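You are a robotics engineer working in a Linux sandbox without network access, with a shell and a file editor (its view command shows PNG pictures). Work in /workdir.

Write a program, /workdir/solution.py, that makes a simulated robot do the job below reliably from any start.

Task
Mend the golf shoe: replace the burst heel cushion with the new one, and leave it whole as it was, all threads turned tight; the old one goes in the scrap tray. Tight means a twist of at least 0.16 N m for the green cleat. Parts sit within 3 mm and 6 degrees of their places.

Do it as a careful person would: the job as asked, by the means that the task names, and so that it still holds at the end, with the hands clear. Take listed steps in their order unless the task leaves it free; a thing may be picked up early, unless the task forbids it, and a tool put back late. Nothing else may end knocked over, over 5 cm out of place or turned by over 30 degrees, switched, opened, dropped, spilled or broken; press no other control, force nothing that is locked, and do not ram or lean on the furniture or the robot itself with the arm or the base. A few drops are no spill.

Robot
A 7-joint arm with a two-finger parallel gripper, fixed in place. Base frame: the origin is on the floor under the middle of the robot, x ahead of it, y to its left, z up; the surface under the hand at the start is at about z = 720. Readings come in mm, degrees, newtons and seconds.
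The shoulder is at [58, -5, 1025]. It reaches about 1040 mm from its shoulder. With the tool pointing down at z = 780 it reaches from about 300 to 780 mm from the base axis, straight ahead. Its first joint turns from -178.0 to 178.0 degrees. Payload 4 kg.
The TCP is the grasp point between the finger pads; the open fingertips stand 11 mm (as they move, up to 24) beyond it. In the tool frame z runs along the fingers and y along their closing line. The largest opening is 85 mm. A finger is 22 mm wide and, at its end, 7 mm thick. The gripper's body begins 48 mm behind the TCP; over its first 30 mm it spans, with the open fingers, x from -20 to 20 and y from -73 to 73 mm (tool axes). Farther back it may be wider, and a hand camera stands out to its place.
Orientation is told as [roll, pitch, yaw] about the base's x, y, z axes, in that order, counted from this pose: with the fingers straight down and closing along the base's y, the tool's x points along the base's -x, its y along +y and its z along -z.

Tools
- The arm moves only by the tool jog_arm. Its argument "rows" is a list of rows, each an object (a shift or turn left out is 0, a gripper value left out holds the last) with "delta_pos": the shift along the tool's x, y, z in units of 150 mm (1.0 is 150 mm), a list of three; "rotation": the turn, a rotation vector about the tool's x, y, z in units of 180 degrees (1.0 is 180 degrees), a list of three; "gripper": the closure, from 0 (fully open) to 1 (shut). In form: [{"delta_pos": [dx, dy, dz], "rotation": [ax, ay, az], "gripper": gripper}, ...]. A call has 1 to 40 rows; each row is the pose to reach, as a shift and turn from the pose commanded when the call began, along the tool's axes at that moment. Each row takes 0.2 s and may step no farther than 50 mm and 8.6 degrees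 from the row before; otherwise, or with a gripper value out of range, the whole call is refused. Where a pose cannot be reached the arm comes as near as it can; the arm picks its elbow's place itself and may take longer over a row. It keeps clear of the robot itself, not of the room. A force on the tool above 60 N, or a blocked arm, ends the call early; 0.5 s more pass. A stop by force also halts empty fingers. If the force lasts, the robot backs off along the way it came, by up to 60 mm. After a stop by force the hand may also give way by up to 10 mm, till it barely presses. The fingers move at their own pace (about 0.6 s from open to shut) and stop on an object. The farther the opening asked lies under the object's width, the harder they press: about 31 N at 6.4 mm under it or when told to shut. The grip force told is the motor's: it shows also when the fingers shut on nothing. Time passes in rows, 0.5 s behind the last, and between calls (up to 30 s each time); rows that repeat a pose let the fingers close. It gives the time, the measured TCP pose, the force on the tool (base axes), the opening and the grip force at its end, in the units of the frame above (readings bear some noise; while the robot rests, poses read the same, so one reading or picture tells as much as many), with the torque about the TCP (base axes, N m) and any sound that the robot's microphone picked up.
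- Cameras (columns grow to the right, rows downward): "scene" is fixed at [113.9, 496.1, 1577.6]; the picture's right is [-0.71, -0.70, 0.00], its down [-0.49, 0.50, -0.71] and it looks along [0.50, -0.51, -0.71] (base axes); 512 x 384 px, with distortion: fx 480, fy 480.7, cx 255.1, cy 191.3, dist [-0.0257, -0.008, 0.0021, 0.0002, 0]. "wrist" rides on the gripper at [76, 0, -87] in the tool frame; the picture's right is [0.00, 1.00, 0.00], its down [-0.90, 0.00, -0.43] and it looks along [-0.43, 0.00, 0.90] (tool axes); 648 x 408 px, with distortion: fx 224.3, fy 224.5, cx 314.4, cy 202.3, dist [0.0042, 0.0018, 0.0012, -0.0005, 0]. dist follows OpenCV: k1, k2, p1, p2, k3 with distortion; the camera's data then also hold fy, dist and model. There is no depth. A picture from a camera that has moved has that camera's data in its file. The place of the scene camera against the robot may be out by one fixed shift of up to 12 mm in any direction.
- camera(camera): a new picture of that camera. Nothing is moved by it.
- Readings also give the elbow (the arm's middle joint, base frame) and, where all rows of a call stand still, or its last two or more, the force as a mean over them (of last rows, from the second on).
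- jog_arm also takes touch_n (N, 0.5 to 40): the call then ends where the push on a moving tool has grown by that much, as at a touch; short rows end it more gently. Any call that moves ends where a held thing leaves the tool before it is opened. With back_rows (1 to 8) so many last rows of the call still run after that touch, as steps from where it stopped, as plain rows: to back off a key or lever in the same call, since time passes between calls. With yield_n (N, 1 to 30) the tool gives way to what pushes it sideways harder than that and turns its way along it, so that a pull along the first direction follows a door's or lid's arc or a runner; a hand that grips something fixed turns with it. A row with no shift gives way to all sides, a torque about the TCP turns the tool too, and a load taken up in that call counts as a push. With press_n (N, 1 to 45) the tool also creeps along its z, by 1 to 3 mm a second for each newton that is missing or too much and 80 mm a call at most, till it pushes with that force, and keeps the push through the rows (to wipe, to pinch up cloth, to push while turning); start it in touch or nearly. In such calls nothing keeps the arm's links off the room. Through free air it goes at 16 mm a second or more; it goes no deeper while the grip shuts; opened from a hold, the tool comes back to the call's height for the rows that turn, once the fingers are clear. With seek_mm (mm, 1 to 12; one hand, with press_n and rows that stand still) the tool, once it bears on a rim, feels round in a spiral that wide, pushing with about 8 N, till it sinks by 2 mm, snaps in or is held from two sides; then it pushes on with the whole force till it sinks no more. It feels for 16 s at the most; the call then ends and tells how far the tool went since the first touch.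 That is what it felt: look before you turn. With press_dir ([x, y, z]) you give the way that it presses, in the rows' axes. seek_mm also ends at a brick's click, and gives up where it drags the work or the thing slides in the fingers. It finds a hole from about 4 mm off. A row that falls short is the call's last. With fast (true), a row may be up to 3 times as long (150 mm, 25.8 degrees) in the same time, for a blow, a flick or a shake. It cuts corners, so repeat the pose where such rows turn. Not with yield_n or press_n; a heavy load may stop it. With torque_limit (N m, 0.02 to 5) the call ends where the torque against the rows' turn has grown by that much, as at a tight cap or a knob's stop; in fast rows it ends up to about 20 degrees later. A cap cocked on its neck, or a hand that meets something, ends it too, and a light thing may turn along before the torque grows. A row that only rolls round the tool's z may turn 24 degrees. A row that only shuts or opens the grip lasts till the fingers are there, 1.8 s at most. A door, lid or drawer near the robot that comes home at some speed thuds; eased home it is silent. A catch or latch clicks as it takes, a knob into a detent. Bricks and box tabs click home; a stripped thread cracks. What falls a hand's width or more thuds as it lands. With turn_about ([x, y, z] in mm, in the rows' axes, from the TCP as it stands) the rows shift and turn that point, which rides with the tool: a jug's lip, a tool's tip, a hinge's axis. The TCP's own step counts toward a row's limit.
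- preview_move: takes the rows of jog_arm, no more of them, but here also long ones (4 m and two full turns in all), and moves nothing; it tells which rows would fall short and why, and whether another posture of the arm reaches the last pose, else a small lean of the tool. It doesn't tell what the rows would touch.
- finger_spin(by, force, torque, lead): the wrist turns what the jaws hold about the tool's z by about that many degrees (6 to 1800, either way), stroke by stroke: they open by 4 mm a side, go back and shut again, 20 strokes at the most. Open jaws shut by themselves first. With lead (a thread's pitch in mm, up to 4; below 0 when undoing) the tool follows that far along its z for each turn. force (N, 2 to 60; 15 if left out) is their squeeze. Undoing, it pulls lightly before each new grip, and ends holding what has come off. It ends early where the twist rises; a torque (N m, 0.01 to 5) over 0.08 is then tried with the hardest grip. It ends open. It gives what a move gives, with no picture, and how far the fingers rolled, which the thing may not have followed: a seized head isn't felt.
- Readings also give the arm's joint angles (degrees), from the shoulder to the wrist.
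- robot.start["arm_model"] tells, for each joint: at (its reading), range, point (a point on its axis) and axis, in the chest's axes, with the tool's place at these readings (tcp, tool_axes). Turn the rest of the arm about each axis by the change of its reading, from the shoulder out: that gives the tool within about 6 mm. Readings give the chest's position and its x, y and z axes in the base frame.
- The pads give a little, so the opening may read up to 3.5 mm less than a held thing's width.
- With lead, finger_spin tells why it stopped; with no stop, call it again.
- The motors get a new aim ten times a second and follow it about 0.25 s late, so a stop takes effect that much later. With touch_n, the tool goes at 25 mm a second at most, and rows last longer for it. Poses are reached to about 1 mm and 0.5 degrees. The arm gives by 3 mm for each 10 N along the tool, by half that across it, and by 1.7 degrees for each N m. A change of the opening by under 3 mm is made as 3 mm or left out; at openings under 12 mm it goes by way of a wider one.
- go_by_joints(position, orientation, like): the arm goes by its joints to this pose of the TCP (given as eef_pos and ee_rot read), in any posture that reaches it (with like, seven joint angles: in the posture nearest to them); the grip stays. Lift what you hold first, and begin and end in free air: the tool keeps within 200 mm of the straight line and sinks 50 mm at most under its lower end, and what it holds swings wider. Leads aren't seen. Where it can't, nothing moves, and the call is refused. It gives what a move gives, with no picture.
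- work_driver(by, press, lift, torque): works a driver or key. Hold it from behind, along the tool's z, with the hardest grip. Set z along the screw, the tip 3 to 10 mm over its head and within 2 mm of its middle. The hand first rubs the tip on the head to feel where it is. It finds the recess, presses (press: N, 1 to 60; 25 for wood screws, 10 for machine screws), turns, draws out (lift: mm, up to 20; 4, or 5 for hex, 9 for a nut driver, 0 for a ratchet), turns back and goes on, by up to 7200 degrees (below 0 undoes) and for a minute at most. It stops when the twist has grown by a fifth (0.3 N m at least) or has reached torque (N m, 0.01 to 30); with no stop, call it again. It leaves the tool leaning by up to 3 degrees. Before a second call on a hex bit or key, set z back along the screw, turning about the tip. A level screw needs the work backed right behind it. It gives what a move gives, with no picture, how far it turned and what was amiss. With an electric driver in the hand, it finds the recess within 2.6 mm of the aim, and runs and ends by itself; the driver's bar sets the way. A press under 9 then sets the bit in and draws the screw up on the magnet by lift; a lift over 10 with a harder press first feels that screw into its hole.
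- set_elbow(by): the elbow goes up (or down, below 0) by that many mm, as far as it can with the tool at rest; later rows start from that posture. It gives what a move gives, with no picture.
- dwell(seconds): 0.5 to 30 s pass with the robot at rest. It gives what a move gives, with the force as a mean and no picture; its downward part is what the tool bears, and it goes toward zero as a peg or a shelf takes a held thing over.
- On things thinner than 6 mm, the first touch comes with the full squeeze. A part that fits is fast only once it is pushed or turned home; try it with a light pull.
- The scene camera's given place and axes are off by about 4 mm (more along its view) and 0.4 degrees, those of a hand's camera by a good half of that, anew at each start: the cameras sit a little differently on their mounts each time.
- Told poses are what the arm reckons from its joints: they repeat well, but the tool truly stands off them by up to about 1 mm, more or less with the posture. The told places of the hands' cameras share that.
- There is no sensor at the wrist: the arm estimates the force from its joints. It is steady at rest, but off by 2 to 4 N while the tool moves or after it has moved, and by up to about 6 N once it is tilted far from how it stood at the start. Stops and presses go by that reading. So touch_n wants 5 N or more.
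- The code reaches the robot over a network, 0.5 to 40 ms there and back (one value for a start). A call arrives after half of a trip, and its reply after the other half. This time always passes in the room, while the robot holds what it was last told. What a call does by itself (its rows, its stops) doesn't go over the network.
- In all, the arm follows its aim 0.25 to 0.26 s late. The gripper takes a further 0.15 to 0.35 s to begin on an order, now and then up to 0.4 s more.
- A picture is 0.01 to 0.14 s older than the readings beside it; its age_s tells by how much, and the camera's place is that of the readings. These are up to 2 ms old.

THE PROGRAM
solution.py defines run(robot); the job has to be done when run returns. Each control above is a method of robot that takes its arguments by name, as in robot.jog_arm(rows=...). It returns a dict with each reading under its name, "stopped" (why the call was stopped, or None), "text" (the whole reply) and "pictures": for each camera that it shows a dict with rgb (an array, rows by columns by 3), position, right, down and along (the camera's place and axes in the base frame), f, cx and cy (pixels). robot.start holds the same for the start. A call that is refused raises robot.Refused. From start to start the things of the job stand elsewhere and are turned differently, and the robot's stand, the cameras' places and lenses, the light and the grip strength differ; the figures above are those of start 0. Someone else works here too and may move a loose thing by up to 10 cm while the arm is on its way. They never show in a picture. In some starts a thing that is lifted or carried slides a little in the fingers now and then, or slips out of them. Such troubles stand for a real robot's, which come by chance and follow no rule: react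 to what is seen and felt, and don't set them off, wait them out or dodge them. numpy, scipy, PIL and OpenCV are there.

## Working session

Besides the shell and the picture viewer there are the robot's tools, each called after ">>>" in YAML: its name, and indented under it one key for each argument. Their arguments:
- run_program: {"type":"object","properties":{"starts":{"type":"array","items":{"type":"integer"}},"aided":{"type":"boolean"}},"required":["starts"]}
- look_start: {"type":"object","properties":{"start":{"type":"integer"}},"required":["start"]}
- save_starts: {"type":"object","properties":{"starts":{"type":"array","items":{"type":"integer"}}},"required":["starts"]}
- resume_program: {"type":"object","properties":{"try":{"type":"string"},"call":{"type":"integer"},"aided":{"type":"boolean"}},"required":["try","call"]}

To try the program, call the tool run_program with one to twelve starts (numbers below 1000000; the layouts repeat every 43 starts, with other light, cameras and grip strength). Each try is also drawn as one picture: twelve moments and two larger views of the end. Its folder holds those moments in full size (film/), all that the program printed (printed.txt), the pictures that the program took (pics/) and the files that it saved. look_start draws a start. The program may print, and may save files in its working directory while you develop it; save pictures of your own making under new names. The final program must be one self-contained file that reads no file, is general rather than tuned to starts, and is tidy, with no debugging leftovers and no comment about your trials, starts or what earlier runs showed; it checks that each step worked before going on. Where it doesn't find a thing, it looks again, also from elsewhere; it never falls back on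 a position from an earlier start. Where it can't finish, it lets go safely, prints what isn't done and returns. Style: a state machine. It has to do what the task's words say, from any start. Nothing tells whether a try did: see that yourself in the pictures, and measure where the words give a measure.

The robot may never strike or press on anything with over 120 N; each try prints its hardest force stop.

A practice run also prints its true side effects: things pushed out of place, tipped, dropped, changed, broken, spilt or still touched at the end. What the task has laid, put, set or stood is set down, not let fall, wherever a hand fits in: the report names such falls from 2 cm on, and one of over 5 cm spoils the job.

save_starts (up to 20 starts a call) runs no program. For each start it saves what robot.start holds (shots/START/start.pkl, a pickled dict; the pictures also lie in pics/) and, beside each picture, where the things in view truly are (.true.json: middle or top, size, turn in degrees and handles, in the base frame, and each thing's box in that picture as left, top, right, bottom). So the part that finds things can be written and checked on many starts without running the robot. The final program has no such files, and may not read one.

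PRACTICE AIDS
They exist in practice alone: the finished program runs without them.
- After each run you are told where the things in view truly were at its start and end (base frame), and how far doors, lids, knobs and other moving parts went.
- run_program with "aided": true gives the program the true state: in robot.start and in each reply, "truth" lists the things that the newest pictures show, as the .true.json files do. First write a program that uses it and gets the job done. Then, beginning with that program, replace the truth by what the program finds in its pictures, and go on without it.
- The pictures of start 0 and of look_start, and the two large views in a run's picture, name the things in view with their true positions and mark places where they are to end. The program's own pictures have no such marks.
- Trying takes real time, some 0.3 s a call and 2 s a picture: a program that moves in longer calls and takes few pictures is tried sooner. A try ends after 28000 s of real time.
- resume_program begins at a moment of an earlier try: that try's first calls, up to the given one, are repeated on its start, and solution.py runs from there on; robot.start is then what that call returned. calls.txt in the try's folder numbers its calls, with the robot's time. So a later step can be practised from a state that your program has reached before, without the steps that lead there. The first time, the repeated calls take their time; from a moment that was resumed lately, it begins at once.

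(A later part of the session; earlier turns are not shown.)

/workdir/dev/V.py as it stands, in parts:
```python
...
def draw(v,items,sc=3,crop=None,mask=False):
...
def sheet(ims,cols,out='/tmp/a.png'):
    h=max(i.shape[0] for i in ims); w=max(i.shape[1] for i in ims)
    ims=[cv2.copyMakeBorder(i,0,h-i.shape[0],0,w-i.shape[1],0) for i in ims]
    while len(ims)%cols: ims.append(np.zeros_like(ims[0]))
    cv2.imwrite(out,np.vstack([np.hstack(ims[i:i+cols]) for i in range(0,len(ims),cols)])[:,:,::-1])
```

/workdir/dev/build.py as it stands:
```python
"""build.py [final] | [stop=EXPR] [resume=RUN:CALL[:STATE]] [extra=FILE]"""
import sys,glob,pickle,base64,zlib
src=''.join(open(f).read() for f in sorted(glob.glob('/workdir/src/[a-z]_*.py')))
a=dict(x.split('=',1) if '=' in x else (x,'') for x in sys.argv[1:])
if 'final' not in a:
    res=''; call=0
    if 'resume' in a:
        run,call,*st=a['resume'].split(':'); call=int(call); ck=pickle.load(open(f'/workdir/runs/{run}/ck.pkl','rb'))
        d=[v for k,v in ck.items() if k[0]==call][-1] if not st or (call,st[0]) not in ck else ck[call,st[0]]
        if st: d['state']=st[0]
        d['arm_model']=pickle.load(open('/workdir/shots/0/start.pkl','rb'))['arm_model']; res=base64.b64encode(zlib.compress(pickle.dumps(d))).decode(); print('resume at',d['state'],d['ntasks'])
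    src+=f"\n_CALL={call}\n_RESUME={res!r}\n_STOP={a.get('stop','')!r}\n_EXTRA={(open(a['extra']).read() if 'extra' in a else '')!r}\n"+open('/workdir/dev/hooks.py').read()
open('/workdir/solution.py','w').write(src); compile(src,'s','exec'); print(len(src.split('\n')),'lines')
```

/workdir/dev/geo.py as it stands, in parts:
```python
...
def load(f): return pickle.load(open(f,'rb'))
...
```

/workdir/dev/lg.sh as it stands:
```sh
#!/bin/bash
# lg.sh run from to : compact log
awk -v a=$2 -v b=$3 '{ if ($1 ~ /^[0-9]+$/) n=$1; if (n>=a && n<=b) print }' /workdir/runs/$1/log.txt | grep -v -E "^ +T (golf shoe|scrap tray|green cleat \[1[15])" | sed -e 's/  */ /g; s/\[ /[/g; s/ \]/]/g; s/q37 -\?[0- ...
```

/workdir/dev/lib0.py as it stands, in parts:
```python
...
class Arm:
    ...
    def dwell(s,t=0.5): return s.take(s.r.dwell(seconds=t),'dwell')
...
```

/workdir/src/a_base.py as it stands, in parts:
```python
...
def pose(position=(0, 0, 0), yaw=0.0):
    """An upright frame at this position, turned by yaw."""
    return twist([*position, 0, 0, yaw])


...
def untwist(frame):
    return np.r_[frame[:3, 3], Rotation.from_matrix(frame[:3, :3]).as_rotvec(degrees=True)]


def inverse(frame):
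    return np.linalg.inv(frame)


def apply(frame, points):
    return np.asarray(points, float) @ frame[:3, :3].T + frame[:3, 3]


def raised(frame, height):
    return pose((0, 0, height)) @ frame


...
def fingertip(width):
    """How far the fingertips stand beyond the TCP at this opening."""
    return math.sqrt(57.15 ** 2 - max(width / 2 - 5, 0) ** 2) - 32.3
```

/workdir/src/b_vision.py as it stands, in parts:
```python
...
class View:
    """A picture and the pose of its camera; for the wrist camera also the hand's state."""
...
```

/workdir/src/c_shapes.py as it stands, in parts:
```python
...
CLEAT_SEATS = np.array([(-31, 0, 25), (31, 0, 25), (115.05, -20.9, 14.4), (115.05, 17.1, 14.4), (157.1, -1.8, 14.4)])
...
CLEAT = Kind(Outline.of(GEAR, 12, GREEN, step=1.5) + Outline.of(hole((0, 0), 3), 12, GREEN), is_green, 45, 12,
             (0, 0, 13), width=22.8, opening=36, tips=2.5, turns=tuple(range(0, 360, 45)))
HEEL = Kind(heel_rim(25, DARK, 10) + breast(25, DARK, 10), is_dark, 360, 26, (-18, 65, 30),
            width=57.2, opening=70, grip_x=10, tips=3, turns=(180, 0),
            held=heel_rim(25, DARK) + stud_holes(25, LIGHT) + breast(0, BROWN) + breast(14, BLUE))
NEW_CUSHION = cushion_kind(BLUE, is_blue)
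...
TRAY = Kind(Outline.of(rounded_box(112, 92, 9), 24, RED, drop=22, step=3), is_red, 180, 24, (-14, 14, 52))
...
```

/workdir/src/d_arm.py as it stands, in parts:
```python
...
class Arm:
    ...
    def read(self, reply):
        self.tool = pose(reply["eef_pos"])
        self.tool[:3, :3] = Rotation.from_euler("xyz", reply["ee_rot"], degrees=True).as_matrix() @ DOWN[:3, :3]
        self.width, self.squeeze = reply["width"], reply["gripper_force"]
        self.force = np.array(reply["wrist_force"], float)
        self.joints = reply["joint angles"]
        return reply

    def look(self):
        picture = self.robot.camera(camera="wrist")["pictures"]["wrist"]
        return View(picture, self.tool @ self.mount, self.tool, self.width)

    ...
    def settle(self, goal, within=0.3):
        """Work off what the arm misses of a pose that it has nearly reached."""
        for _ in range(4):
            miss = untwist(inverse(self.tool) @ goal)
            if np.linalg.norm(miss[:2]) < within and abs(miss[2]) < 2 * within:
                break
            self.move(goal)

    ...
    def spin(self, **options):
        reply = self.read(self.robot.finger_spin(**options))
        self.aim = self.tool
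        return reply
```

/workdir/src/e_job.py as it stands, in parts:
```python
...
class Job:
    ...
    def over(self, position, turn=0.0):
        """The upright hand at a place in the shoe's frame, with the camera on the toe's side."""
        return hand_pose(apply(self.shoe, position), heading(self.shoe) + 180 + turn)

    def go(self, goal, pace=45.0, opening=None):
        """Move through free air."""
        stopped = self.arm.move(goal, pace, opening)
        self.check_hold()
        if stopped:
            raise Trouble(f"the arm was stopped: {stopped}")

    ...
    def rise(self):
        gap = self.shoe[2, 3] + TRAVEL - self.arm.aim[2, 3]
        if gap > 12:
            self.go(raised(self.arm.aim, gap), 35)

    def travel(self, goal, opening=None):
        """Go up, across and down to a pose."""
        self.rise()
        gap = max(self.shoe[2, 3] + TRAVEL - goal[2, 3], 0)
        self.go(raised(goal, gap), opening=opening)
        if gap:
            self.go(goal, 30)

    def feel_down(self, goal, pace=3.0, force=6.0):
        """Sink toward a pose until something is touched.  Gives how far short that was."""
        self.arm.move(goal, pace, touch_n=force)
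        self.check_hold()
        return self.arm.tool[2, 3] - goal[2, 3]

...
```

```bash
cd /workdir && dev/lg.sh 012_start0 55 100 200| grep -v "^ T"; echo; dev/lg.sh 012_start3 95 175 200 | grep -v -E "^ T|jog [0-9]+ \[" 
```

```text
55 269s jog 4 [633.6 65.6 964.5] [0.2 0.2 90.1] F [0.7 -1. -0.5] w 84.8 0.0 -87 
56 269s jog 1 [633.1 65.3 964.7] [-0.2 -0.1 90.1] F [1.4 -2.5 -0.6] w 84.8 0.1 -87 
57 picture
 watch_shoe True [633.35 115.33 860.45] -89.97
== grasp the heel's three layers (call 57, real 614)
58 271s jog 2 [633.1 104.9 928.7] [0.1 0.1 90.] F [0.6 -0.8 -1.1] w 70.0 0.0 -91 
59 picture
 spot r25 [3.68 -0.22 0. -0. -0. -0.12] sup 0.59 seen 1.00
60 272s jog 1 [633.1 101.4 913.1] [0.2 0. 90.] F [-0.2 0. -0.3] w 70.0 0.1 -90 
61 273s jog 6 {'touch_n': 6.0} [633.6 101.2 882.7] [0.2 0.1 90.] F [-0.5 -0.5 -1.5] w 70.0 0.0 -90 
62 274s jog 1 [633.2 101.6 882.8] [-0.2 -0.2 90.] F [-0.3 -0.7 -0.4] w 70.0 0.2 -89 
63 276s jog 1 [633. 101.7 883.6] [-0.1 -0.1 90.] F [-0.8 -0.2 0.2] w 57.2 31.0 -89 
64 278s jog 7 [633.2 102.5 925.6] [-0.1 0. 89.9] F [-0.6 -1.3 -1.8] w 57.2 30.2 -90 
== park the heel's three layers (call 64, real 627)
65 278s jog 2 [632.6 101.2 965.7] [-0.1 0. 89.9] F [0.7 -0.4 -1.5] w 57.2 30.9 -91 
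66 picture
 feel_hold True [13.21 1.03 -22.65 -0.07 -0. 0.05]
67 280s jog 4 [503.5 12. 965.9] [-0.3 -0.1 89.9] F [-0.3 -1.4 -1.3] w 57.2 30.3 -82 
68 282s jog 7 [504.4 12.7 781.2] [0.1 0. 89.9] F [-0.9 -1.6 -1.] w 57.2 30.3 -75 
69 282s jog 1 [504.8 12.4 761.4] [0.1 0. 89.9] F [-1.3 -1.5 -1.9] w 57.2 30.9 -74 
70 284s jog 7 {'touch_n': 6.0} [504.7 12.4 752.6] [0. 0. 89.9] F [-0.3 -1.5 -0.6] w 57.2 30.7 -73 row 5: TOUCH
71 285s jog 1 [504.8 12.4 752.7] [0. 0. 89.9] F [-0.2 -1.3 -0.5] w 70.4 0.0 -73 
72 286s jog 3 [504.5 12.2 797.8] [0. 0. 89.9] F [1.6 -0.8 -0.7] w 70.4 0.0 -75 
== end_task the heel's three layers (call 72, real 647)
== begin_task the burst cushion (call 72, real 647)
73 288s jog 5 [504.6 12.4 965.3] [-0.1 0. 89.9] F [-0.1 -0.3 -0.8] w 70.4 0.0 -82 
74 289s jog 4 [634.1 65.4 964.3] [0.2 0.1 89.9] F [-0.6 -0.3 -1.1] w 85.2 0.0 -87 
75 290s jog 1 [633.9 65.3 965.8] [-0.1 0. 89.9] F [0.1 -0.5 -1.] w 85.2 0.0 -87 
76 picture
 watch_shoe True [632.87 115.22 860.45] -89.98
== grasp the burst cushion (call 76, real 651)
77 291s jog 2 [632.7 115. 931.5] [0.3 -0.2 90.4] F [-0.3 0.2 -0.1] w 46.4 0.1 -91 
78 picture
 spot r25 [-0.17 0.06 -5. -0. -0. -179.58] sup 0.93 seen 1.00
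79 292s jog 2 [632.3 115.4 905.8] [0.1 0.1 90.4] F [1.9 -1.2 -1.1] w 46.4 0.1 -91 
80 294s jog 4 {'touch_n': 6.0} [633. 115.8 886.2] [0.1 0.2 90.4] F [1.2 0.6 -1.2] w 46.4 0.0 -90 
81 295s jog 1 [632.6 115.4 886.7] [0.1 0.2 90.4] F [1. 0.3 -0.8] w 32.8 30.7 -90 
82 297s jog 7 [633.3 115.5 928.8] [0. 0.2 90.4] F [-0.6 -1.3 0.2] w 32.8 30.2 -91 
== scrap the burst cushion (call 82, real 661)
83 298s jog 2 [632.8 115. 965.5] [0.1 0.1 90.4] F [-0.6 0. -0.1] w 33.2 22.5 -92 
84 301s jog 5 [631.5 325.7 976.] [0. -0.3 90.2] F [-0.7 -1. -2.] w 32.8 30.3 -114 
85 picture
 spot r260 [-237.24 25.45 -131. -0. -0. -179.92] sup 0.74 seen 1.00
86 302s jog 1 [657.2 351.2 965.5] [-0.3 -0.1 90.] F [-1.1 -0.7 -2.3] w 32.8 31.0 -120 
87 304s jog 6 [658.6 352.7 803.9] [0. 0. 90.1] F [-0.1 -0.3 0.7] w 32.8 30.5 -111 
88 306s jog 7 {'touch_n': 6.0} [657.8 352.4 771.] [0. 0. 90.1] F [-0.2 0.3 -0.3] w 32.8 30.5 -111 
89 picture
== scrap the burst cushion (call 89, real 674)
90 310s jog 6 [656.5 351.2 964.8] [-0.1 -0.1 90.] F [0.3 -0.8 -1.] w 32.8 29.7 -121 
91 312s jog 1 [630.8 329.3 976.2] [0. 0. 90.] F [0.3 0.1 -1.] w 32.8 30.2 -128 
92 picture
 spot r260 [-236.66 25.55 -131. 0. 0. 179.81] sup 0.74 seen 1.00
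93 314s jog 1 [656.5 351.8 964.5] [-0.1 -0.1 90.] F [0.1 -1. -1.4] w 32.8 30.5 -121 
94 316s jog 6 [659.5 352. 805.2] [-0.1 0.2 89.9] F [0.7 -1.8 -1.1] w 32.8 30.7 -133 
95 318s jog 7 {'touch_n': 6.0} [658.1 352.2 770.4] [0. 0.2 90.] F [-0.5 0. -0.4] w 32.8 30.6 -134 
96 picture
== scrap the burst cushion (call 96, real 690)
97 320s jog 6 [656.2 351. 965.1] [-0.2 0.1 90.] F [0.2 -1.2 -2.8] w 32.8 30.1 -121 
98 322s jog 1 [631.6 328.1 976.4] [0.3 -0.1 89.9] F [0.6 -0.9 -1.6] w 32.8 30.5 -130 
99 picture
 spot r260 [-236.82 25.37 -131. -0. -0. -179.87] sup 0.74 seen 1.00
100 323s jog 1 [657.3 351.3 964.3] [-0.2 -0.2 90.] F [0.1 -0.6 -0.5] w 32.8 30.9 -122 

== check_scrap the burst cushion (call 96, real 654)
99 picture
 spot r260 [-236.06 24.25 -131. 0. -0. -179.71] sup 0.77 seen 1.00
100 picture
== end_task the burst cushion (call 100, real 657)
== begin_task the new cushion (call 100, real 657)
== locate the new cushion (call 100, real 657)
102 picture
 spot r260 [234.55 37.25 -131. -0. -0. 126.58] sup 0.95 seen 1.00
== grasp the new cushion (call 102, real 661)
105 picture
 spot r25 [234.64 36.9 -131. -0. -0. 126.34] sup 0.84 seen 1.00
107 319s jog 5 {'touch_n': 6.0} [662.4 -324.9 757.2] [-0.4 -30. 36.2] F [0.8 1.5 -1.2] w 46.4 0.1 -76 
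== park the new cushion (call 109, real 671)
111 picture
 feel_hold True [-6.35 -0. -29.82 -0.06 28.1 0.1]
115 331s jog 7 {'touch_n': 6.0} [504.3 107.1 759.5] [0.2 -28. 89.6] F [1. 0. 0.3] w 32.8 29.7 -50 row 6: TOUCH
== grasp the new cushion (call 117, real 687)
121 picture
 spot r25 [-198.18 -129.84 -131. 0. -0. -179.2] sup 0.91 seen 1.00
123 340s jog 4 {'touch_n': 6.0} [503.9 114.2 760.] [-0.1 -0.1 90.4] F [0.1 -0.6 1.] w 46.4 0.2 -98 
== insert the new cushion (call 125, real 700)
129 picture
 watch_shoe True [633.21 -85.14 860.25] -90.21
130 picture
 feel_hold True [0.38 -0. -31.97 0.1 0.62 0.19]
132 picture
 feel_hold True [0.36 -0.01 -31.69 0.1 0.11 0.19]
139 355s jog 4 {'touch_n': 8} [632.8 -85.4 886.1] [-0.1 -0.1 89.8] F [-0.1 -0.9 2.6] w 32.8 29.7 -76 
== check_seat the new cushion (call 141, real 724)
142 picture
== locate the new cushion (call 142, real 725)
145 picture
 spot r260 None
 spot r30 [0.07 -0.73 -7.6 -0.67 -17.63 -0.33] sup 1.00 seen 1.00
 spot r30 [0.8 -0.73 -6.1 -0.76 -18.56 -0.29] sup 1.00 seen 1.00
 spot r30 [-3.59 -1.27 -13.48 -7.19 -1.27 91.65] sup 0.96 seen 1.00
== grasp the new cushion (call 145, real 728)
147 picture
 spot r25 [-5.56 -0.5 -14.67 3.06 -2.85 -90.53] sup 0.97 seen 1.00
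151 picture
 spot r25 [0.63 4.47 0.61 14.48 12.28 -89.61] sup 0.88 seen 1.00
155 picture
 spot r25 [-4.82 -0.38 -13.78 4.5 -2.38 -90.68] sup 0.97 seen 1.00
160 376s jog 6 {'touch_n': 6.0} [633.5 -70.3 907.3] [-1.4 0.3 -179.9] F [1.6 -2.7 0.4] w 48.8 0.0 3 row 3: TOUCH
== locate the new cushion (call 161, real 750)
164 picture
 spot r260 None
 spot r30 [-5.36 -0.76 -16.29 0.09 1.19 88.75] sup 1.00 seen 1.00
 spot r30 [-4.13 -0.93 -14.33 -3.77 -1.24 89.81] sup 1.00 seen 1.00
 spot r30 [1.22 -0.73 -5.2 -0.48 -5.69 -0.76] sup 0.69 seen 1.00
== grasp the new cushion (call 164, real 754)
166 picture
 spot r25 [0.65 4.06 -0.1 14.73 12.4 -89.7] sup 0.87 seen 1.00
170 picture
 spot r25 [0.1 -0.88 -6.33 -27.4 0.65 177.61] sup 1.00 seen 1.00
174 picture
 spot r25 [-5.65 -0.81 -14.37 0.86 -2.77 -90.3] sup 0.97 seen 1.00
```

```bash
cd /workdir && dev/lg.sh 012_start5 55 215 200 | grep -v -E "^ T|jog [0-9]+ \[" | head -120; ls runs/012_start5/pics | head -5
```

```text
56 picture
 watch_shoe True [631.55 14.69 859.55] -90.00
== grasp the heel's three layers (call 56, real 589)
58 picture
 spot r25 [3.93 0.4 0. -0. -0. -0.36] sup 0.61 seen 1.00
60 266s jog 7 {'touch_n': 6.0} [632.5 0.7 881.6] [0.2 0. 89.5] F [-1.5 -1.4 2.3] w 70.5 0.1 -80 
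== park the heel's three layers (call 66, real 606)
68 picture
 feel_hold True [13.36 0.78 -22.78 -0.01 -0.38 -1.25]
72 279s jog 7 {'touch_n': 6.0} [502.5 -88.4 752.3] [-0.2 0.4 91.1] F [-1.4 1.5 0.] w 56.7 42.2 -60 row 6: TOUCH
== end_task the heel's three layers (call 74, real 631)
== begin_task the burst cushion (call 74, real 631)
78 picture
 watch_shoe True [631.58 14.85 859.55] -90.00
== grasp the burst cushion (call 78, real 635)
80 picture
 spot r25 [0.2 0.04 -5. 0. -0. -179.86] sup 0.93 seen 1.00
82 288s jog 4 {'touch_n': 6.0} [631.1 14.8 885.4] [0. -0.1 90.4] F [-1.9 0.7 0.1] w 46.0 0.0 -80 
== scrap the burst cushion (call 85, real 645)
88 picture
 spot r260 [-236.29 25.84 -131. 0. -0. -179.95] sup 0.74 seen 1.00
91 299s jog 7 {'touch_n': 6.0} [657.3 251.1 769.1] [0.1 -0.1 89.6] F [-2.1 1.7 0.1] w 32.5 42.7 -103 
92 picture
== scrap the burst cushion (call 92, real 656)
95 picture
 spot r260 [-235.28 25.23 -131. 0. -0. -179.96] sup 0.75 seen 1.00
98 306s jog 7 {'touch_n': 6.0} [656.8 250.2 768.8] [0.3 0. 90.] F [-1.2 0.1 0.4] w 32.5 43.1 -103 
99 picture
== scrap the burst cushion (call 99, real 669)
102 picture
 spot r260 [-235.5 25.7 -131. 0. -0. -179.88] sup 0.75 seen 1.00
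105 313s jog 7 {'touch_n': 6.0} [657.3 250.1 769.8] [0. 0. 90.1] F [-2. 0. 0.9] w 32.5 42.7 -103 
106 picture
== scrap the burst cushion (call 106, real 680)
109 picture
 spot r260 [-235.42 25.49 -131. 0. -0. -179.95] sup 0.74 seen 1.00
112 320s jog 7 {'touch_n': 6.0} [656.7 250.8 769.4] [0.2 0.2 90.1] F [-1.4 0.9 0.4] w 32.5 42.7 -103 
113 picture
== scrap the burst cushion (call 113, real 691)
116 picture
 spot r260 [-235.73 25.38 -131. 0. -0. -179.95] sup 0.74 seen 1.00
119 327s jog 7 {'touch_n': 6.0} [656.4 250.9 768.8] [-0.1 0. 90.1] F [-2.9 -0.3 1.2] w 32.5 42.6 -103 
120 picture
== scrap the burst cushion (call 120, real 702)
123 picture
 spot r260 [-235.01 25.25 -131. 0. -0. -180.] sup 0.73 seen 1.00
126 336s jog 7 {'touch_n': 6.0} [656.7 250.2 768.8] [0.2 -0.2 90.] F [-0.4 0.4 -0.2] w 32.5 42.5 -103 
127 picture
128 337s jog 5 {'touch_n': 6.0} [656.8 250.3 764.] [0.2 -0.2 90.] F [-2. 1. 0.6] w 32.5 42.2 -103 row 5: TOUCH
== check_scrap the burst cushion (call 130, real 723)
133 picture
 spot r260 [-235.2 25.85 -131. 0. -0. -179.97] sup 0.76 seen 1.00
134 picture
== end_task the burst cushion (call 134, real 727)
== begin_task the new cushion (call 134, real 727)
== locate the new cushion (call 134, real 727)
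136 picture
 spot r260 [230.64 -78.86 -131. 0. -0. -174.83] sup 0.69 seen 1.00
== grasp the new cushion (call 136, real 731)
139 picture
 spot r25 [229.08 -79.56 -131. -0. -0. 96.47] sup 0.91 seen 1.00
141 353s jog 4 {'touch_n': 6.0} [551.9 -214.4 758.8] [-0.1 0.3 96.4] F [-1.1 0.9 -1.2] w 46.0 0.1 -47 
== park the new cushion (call 143, real 744)
145 picture
 feel_hold True [0.15 0.4 -30.96 -0.26 -0.22 90.07]
149 364s jog 7 {'touch_n': 6.0} [501.3 215.7 759.5] [0. 0.4 -179.9] F [-0.5 1.1 2.7] w 34.3 42.7 -29 row 6: TOUCH
== grasp the new cushion (call 151, real 763)
155 picture
 spot r25 [-201.03 -129.82 -131. 0. -0. -179.75] sup 0.96 seen 1.00
157 376s jog 5 {'touch_n': 6.0} [501.7 215.5 759.5] [-0.1 0.3 90.] F [-2.2 -0.2 0.3] w 46.0 0.0 -103 
== insert the new cushion (call 159, real 777)
163 picture
 watch_shoe True [631.83 14.71 859.55] -90.00
164 picture
 feel_hold True [0.55 -0.01 -30.97 0.2 -0.59 0.25]
166 picture
 feel_hold True [0.52 -0.02 -30.7 0.2 -1.12 0.25]
173 390s jog 4 {'touch_n': 8} [632. 15.1 885.] [-0.2 1. 90.] F [-0.5 -0.5 4.2] w 32.5 42.5 -82 
== check_seat the new cushion (call 175, real 800)
176 picture
== locate the new cushion (call 176, real 801)
179 picture
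 spot r260 None
 spot r30 [0.07 -0.28 -5.42 -0.63 -18.7 0.69] sup 1.00 seen 1.00
 spot r30 [-4.44 -0.47 -13. -5.27 -3.12 90.39] sup 1.00 seen 1.00
 spot r30 [-3.44 -0.36 -11.32 -6.79 -5.58 90.09] sup 0.99 seen 1.00
== grasp the new cushion (call 179, real 805)
181 picture
 spot r25 [0.25 -0.01 -4.95 1.78 -0.42 -179.71] sup 0.87 seen 1.00
183 398s jog 4 {'touch_n': 6.0} [632.1 14.2 885.8] [0.1 -0.3 90.] F [-1. -0.2 2.2] w 46.0 0.1 -82 
== insert the new cushion (call 185, real 816)
189 picture
 watch_shoe True [631.76 14.77 859.55] -90.01
190 picture
 feel_hold True [-0.09 0.01 -31.45 0.07 1.24 0.28]
192 picture
 feel_hold True [0. -0.02 -31.34 0.07 0.73 0.28]
198 410s jog 4 {'touch_n': 8} [632.2 14.8 886.1] [0.3 -0.5 89.5] F [-3. -1.4 4.2] w 32.5 42.5 -82 
== check_seat the new cushion (call 200, real 835)
201 picture
== end_task the new cushion (call 201, real 836)
== begin_task the heel's three layers (call 201, real 836)
== grasp the heel's three layers (call 201, real 836)
205 picture
 spot r25 None
== locate the heel's three layers (call 205, real 841)
208 picture
 spot r260 [90.47 -129.48 -131. -0. -0. -0.08] sup 0.98 seen 1.00
== grasp the heel's three layers (call 208, real 845)
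211 picture
 spot r25 None
== locate the heel's three layers (call 211, real 848)
214 picture
 spot r260 [90.58 -129.4 -131. -0. -0. -0.22] sup 0.99 seen 1.00
== grasp the heel's three layers (call 214, real 851)
000_scene.json
000_scene.png
000_wrist.json
000_wrist.png
003_wrist.json
```

```bash
cd /workdir && ls runs/012_start5/pics | head -12; cat runs/012_start5/pics/003_wrist.json | head -c 600; cat >> dev/V.py <<'E'
import json,os
_M={}
def rv(run,call):
    if run not in _M: _M[run]=pickle.load(open(f'/workdir/runs/{run}/meta.pkl','rb'))
    m=_M[run][call]; base=f'/workdir/runs/{run}/pics/{call+1:03d}_wrist'
    p=json.load(open(base+'.json')); p['rgb']=cv2.imread(base+'.png')[:,:,::-1].copy()
    v=View(p,m['camera'],m['tool'],m['width']); v.raw=p['rgb']; v.name=f'{run}/{call}'; v.meta=m; v.shoe=m['shoe']; v.truth=m['truth']
    return v
def calls(run):
    if run not in _M: _M[run]=pickle.load(open(f'/workdir/runs/{run}/meta.pkl','rb'))
    return sorted(_M[run])
def rel(v,fr): return untwist(inverse(v.shoe)@fr)
E
cat > dev/u1.py <<'E'
exec(open('/workdir/dev/V.py').read())
ims=[]
for run,c in [('012_start5',58),('012_start5',205),('012_start1',160),('012_start5',92),('012_start5',176),('012_start3',142)]:
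    v=rv(run,c); S=v.shoe
    if c==58: it=[(HEEL.outline,S)]
    elif c in(205,160): it=[(HEEL.outline,S@pose((89.5,-129.5,-131)))]
    elif c==92: it=[(TRAY.outline,S@pose((-235.5,25,-131)))]
    else: it=[(NEW_CUSHION.outline,S@pose((0,0,-5)))]
    ims.append(draw(v,it,2,(124,0,524,340)))
sheet(ims,2)
E
python3 dev/u1.py
```

```text
000_scene.json
000_scene.png
000_wrist.json
000_wrist.png
003_wrist.json
003_wrist.png
005_wrist.json
005_wrist.png
007_wrist.json
007_wrist.png
010_wrist.json
010_wrist.png
{"position": [694.5, 64.2, 1169.4], "right": [0.8662, -0.4996, 0.0047], "down": [-0.4527, -0.781, 0.4302], "along": [-0.2113, -0.3748, -0.9027], "f": 224.3, "cx": 314.4, "cy": 202.3, "fy": 224.5, "dist": [0.0042, 0.0018, 0.0012, -0.0005, 0], "model": "radial", "age_s": 0.037}Traceback (most recent call last):
  File "/workdir/dev/u1.py", line 4, in <module>
    v=rv(run,c); S=v.shoe
  File "<string>", line 33, in rv
FileNotFoundError: [Errno 2] No such file or directory: '/workdir/runs/012_start5/pics/059_wrist.json'
```

View /tmp/a.png

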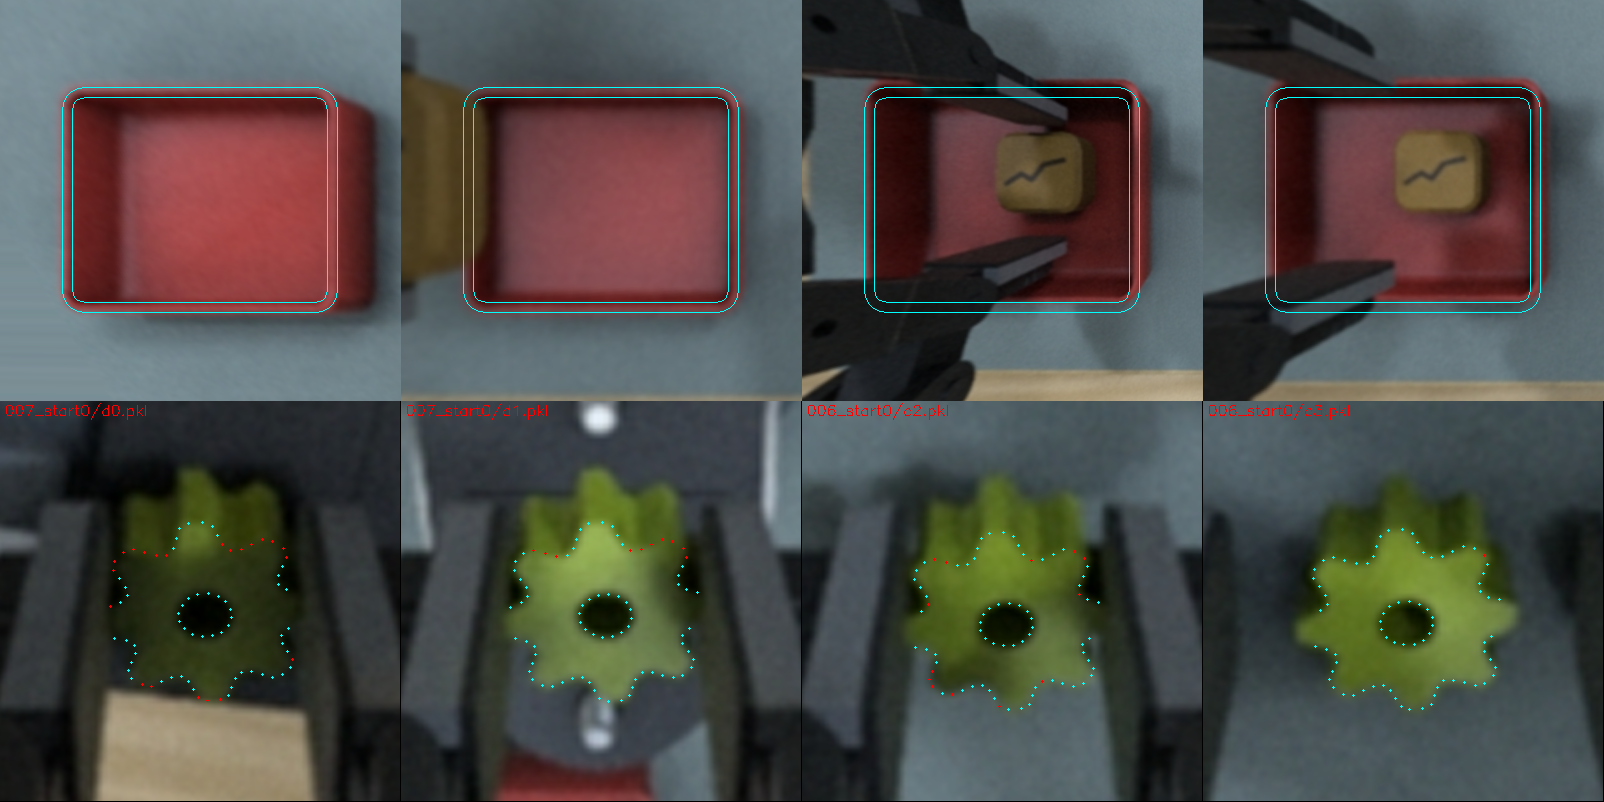

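```bash
cd /workdir && ls runs/012_start5/pics/*.png | xargs -n1 basename | tr '\n' ' '; python3 -c "
import pickle; print(sorted(pickle.load(open('runs/012_start5/meta.pkl','rb'))))"; head -20 runs/012_start5/calls.txt; ls runs/012_start5
```

```text
000_scene.png 000_wrist.png 003_wrist.png 005_wrist.png 007_wrist.png 010_wrist.png 012_wrist.png 019_wrist.png 029_wrist.png 042_wrist.png 056_wrist.png 068_wrist.png 070_wrist.png 081_wrist.png 092_wrist.png 094_wrist.png 102_wrist.png 106_wrist.png 110_wrist.png 114_wrist.png 117_wrist.png 121_wrist.png 124_wrist.png 129_wrist.png 132_wrist.png 136_wrist.png 139_wrist.png 144_wrist.png 150_wrist.png 151_wrist.png 153_wrist.png 156_wrist.png 163_wrist.png 174_wrist.png 182_wrist.png 183_wrist.png 185_wrist.png 195_wrist.png 199_wrist.png 201_wrist.png 209_wrist.png 210_wrist.png 212_wrist.png 221_wrist.png 226_wrist.png 229_wrist.png 232_wrist.png 235_wrist.png 238_wrist.png 241_wrist.png 244_wrist.png 247_wrist.png 251_wrist.png 254_wrist.png 257_wrist.png 260_wrist.png 263_wrist.png 266_wrist.png 269_wrist.png 272_wrist.png [2, 4, 6, 8, 10, 16, 23, 34, 45, 56, 58, 68, 78, 80, 88, 92, 95, 99, 102, 106, 109, 113, 116, 120, 123, 127, 133, 134, 136, 139, 145, 155, 163, 164, 166, 176, 179, 181, 189, 190, 192, 201, 205, 208, 211, 214, 217, 220, 223, 226, 229, 232, 235, 238, 241, 244, 247, 250]
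1 5.5 s go_by_joints
2 5.5 s camera
3 7.0 s jog_arm
4 7.0 s camera
5 9.7 s jog_arm
6 9.7 s camera
7 11.2 s jog_arm
8 11.3 s camera
9 13.8 s jog_arm
10 13.8 s camera
11 15.5 s jog_arm
12 17.3 s jog_arm
13 18.0 s jog_arm
14 18.8 s jog_arm
15 20.2 s jog_arm
16 20.2 s camera
17 21.7 s jog_arm
18 23.2 s jog_arm
19 85.4 s finger_spin
20 120.0 s finger_spin
calls.txt
ck.pkl
film
film.png
log.txt
meta.pkl
pics
printed.txt
solution.py
```

```bash
cd /workdir && python3 - <<'E'
s=open('dev/V.py').read()
s=s.replace("base=f'/workdir/runs/{run}/pics/{call+1:03d}_wrist'","fs=[f for f in sorted(glob.glob(f'/workdir/runs/{run}/pics/*_wrist.png')) if '/000_' not in f]; ks=sorted(_M[run]); base=fs[len(fs)-len(ks)+ks.index(call)][:-4]")
open('dev/V.py','w').write(s)
E
python3 dev/u1.py
```

```text
(no output)
```

View /tmp/a.png

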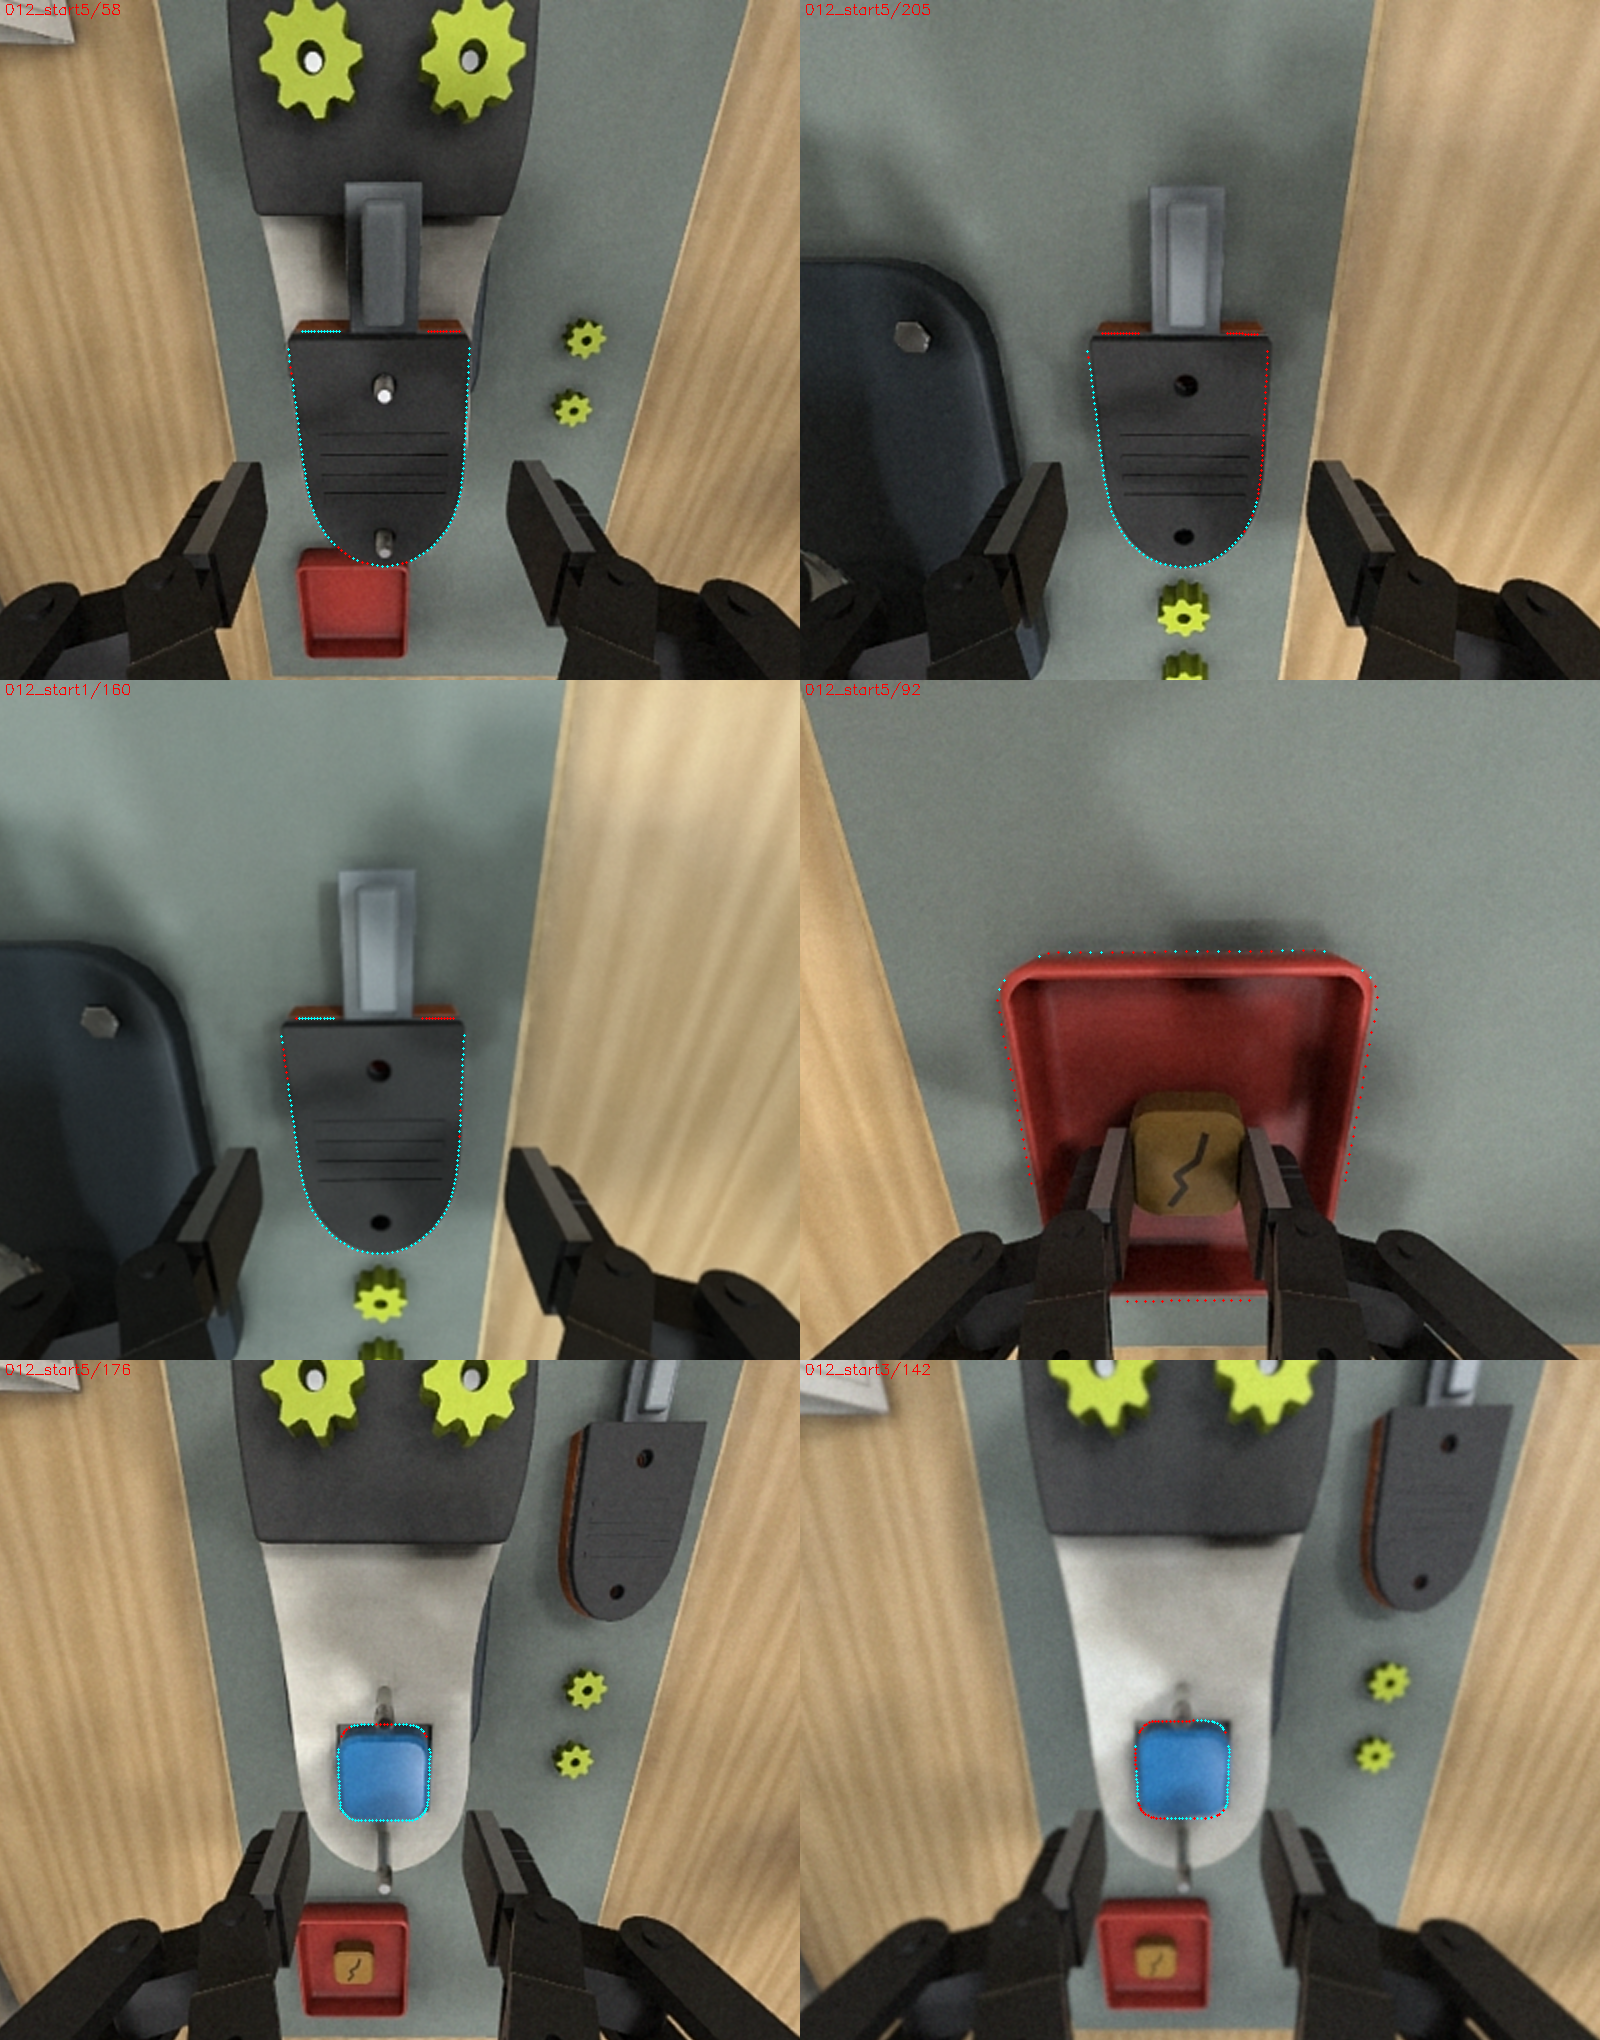

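```bash
cd /workdir && cat > dev/x1.py <<'E'
def _exp():
    job=_JOB; arm=job.arm; say=job.robot.say
    def probe(seat,steps,name):
        x,y,z=seat
        grip=job.over((x,y,z+CLEAT.tips+fingertip(CLEAT.width)), 90 if name=='fore' else 0)
        job.travel(raised(grip,25),opening=34); job.feel_down(grip,pace=5); arm.settle(grip)
        arm.grip(0); arm.grip(0)
        r=job.robot.dwell(seconds=0.5); print(name,'w',r['width'],r['gripper_force'],r['ft_torque'],r['ee_rot'][2])
        tot=0
        for d in steps:
            row={'rotation':[0,0,d/180]}
            r=arm.read(job.robot.jog_arm(rows=[row,row,row])); tot+=d
            extra=[l for l in r['text'].split('\n') if 'sound' in l or 'crack' in l or 'heard' in l]
            print(tot,r['ee_rot'][2],r['ft_torque'][2],r['width'],r['stopped'] or '',*extra)
        arm.aim=arm.tool; arm.grip(34); job.rise()
    probe(CLEAT_SEATS[1],[1]*4+[-1]*4+[-1]*6+[-3]*3+[3]*5+[2]*10+[4]*10,'front')
    probe(CLEAT_SEATS[4],[-1]*6+[-3]*4,'fore')
_JOB.run=_exp
E
python3 dev/build.py resume=012_start1:212 extra=dev/x1.py
```

```text
resume at grasp 1
1221 lines
```

>>> resume_program:
  try: "012_start1"
  call: 212
  aided: true

```text
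start 1: the program ran to its end; ended at 598 s after 75 calls; force stops 0; side effects: none; picture: runs/013_start1/film.png
truly, at the start (base frame, mm): new cushion middle [609.0, -248.0, 738.0], turned 176.0 degrees; orange heel wedge middle [634.0, 16.0, 868.0], turned -90.0 degrees; grey shank plate middle [634.0, -6.0, 881.0], turned -90.0 degrees; black heel tread middle [634.0, 16.0, 882.0], turned -90.0 degrees; green cleat middle [612.0, -100.0, 882.0], turned -90.0 degrees; green cleat middle [650.0, -100.0, 882.0], turned -90.0 degrees; green cleat middle [631.0, -142.0, 882.0], turned -90.0 degrees; green cleat middle [633.0, 46.0, 892.0], turned -90.0 degrees; green cleat middle [633.0, -16.0, 892.0], turned -90.0 degrees; scrap tray top [658.0, 250.0, 734.0], turned -90.0 degrees
truly, at the end (base frame, mm): orange heel wedge middle [635.0, 15.0, 868.0], turned -90.0 degrees; grey shank plate middle [635.0, -6.0, 881.0], turned -90.0 degrees; black heel tread middle [635.0, 15.0, 882.0], turned -90.0 degrees; green cleat middle [612.0, -100.0, 882.0], turned -90.0 degrees; green cleat middle [650.0, -100.0, 882.0], turned -90.0 degrees; green cleat middle [631.0, -142.0, 882.0], turned -74.0 degrees; green cleat middle [503.0, 66.0, 736.0], turned 90.0 degrees; green cleat middle [633.0, -16.0, 892.0], turned 47.0 degrees; burst heel cushion middle [658.0, 252.0, 742.0], turned -90.0 degrees; scrap tray top [658.0, 250.0, 734.0], turned -90.0 degrees; golf shoe middle [633.0, -49.0, 813.0], turned -90.0 degrees; golf shoe board middle [598.0, -50.0, 725.0], turned -90.0 degrees; leaflet middle [865.0, -339.0, 853.0], turned -91.0 degrees
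front w 23.6 36.4 [-0.33, -0.01, 0.13] 90.2
1 89.2 0.36 23.6 
2 88.2 0.25 23.6 
3 87.3 0.24 23.6 
4 86.1 0.37 23.6 
3 86.6 0.08 23.6 
2 87.9 0.11 23.6 
1 88.8 0.14 23.6 
0 89.8 0.15 23.2 
-1 90.9 0.2 23.2 
-2 92.0 0.16 23.2 
-3 92.6 0.1 23.2 
-4 93.7 0.01 22.8 
-5 94.5 -0.01 22.8 
-6 95.7 -0.11 22.8 
-9 98.5 -0.04 22.8 
-12 101.6 0.04 22.8 
-15 104.6 -0.12 22.8 
-12 102.4 0.15 22.8 
-9 99.3 0.18 22.8 
-6 96.3 0.23 22.8 
-3 93.4 0.34 23.2 
0 90.4 0.4 23.2 
2 88.5 0.39 23.2 
4 86.4 0.44 23.2 
6 84.3 0.31 23.2 
8 82.6 0.41 23.2 
10 80.5 0.41 23.2 
12 78.4 0.36 23.6 
14 76.4 0.31 23.6 
16 74.4 0.37 23.6 
18 72.6 0.44 23.6 
20 70.1 0.37 24.0 
24 66.2 0.29 24.0 
28 62.4 0.15 24.0 
32 57.8 0.07 23.6 
36 54.0 0.11 23.6 
40 50.1 0.0 23.2 
44 46.5 0.23 22.8 
48 42.6 0.52 23.2 
52 38.4 0.4 23.6 
56 34.3 0.29 24.0 
60 30.2 0.32 24.0 
fore w 24.0 36.7 [-0.16, -0.04, 0.05] 179.8
-1 -179.4 -0.15 24.0 
-2 -178.1 -0.17 24.0 
-3 -177.4 -0.13 24.0 
-4 -176.2 -0.06 24.0 
-5 -175.1 -0.09 24.0 
-6 -174.5 -0.16 24.0 
-9 -171.1 -0.07 24.0 
-12 -168.1 0.07 24.0 
-15 -165.1 0.01 24.0 
-18 -162.1 -0.1 24.0 
 real 1212
```

```bash
cd /workdir && grep -i -E "sound|crack|click" runs/013_start1/log.txt | head; cat > dev/x2.py <<'E'
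def _exp():
    job=_JOB; arm=job.arm
    def yaw():
        arm.look(); c=apply(job.shoe,[31,0,31]); t=min([t for t in job.robot.truth if t['name']=='green cleat'],key=lambda t:np.linalg.norm(np.array(t['centre'])-c)); return t['yaw']
    def short(r): return str(r['stopped'])[:70]+' '+' '.join(l for l in r['text'].split('\n') if l.startswith(('fingers','strokes','sound')))
    grip=job.over((31,0,25+CLEAT.tips+fingertip(CLEAT.width)))
    job.go(raised(grip,25),opening=36); job.feel_down(grip,pace=5); arm.settle(grip)
    print('start',yaw(),arm.squeeze)
    for T in (0.16,0.22,0.22,0.3,0.3,0.45,1.0):
        r=arm.spin(by=-70,lead=-1.25,torque=0.6); a=yaw()
        r2=arm.spin(by=300,lead=1.25,torque=T); print(T,'loose',a,'tight',yaw(),short(r2),'|',short(r))
        job.go(grip); arm.settle(grip)
_JOB.begin_task=_exp
E
python3 dev/build.py extra=dev/x2.py
```

```text
1221 lines
```

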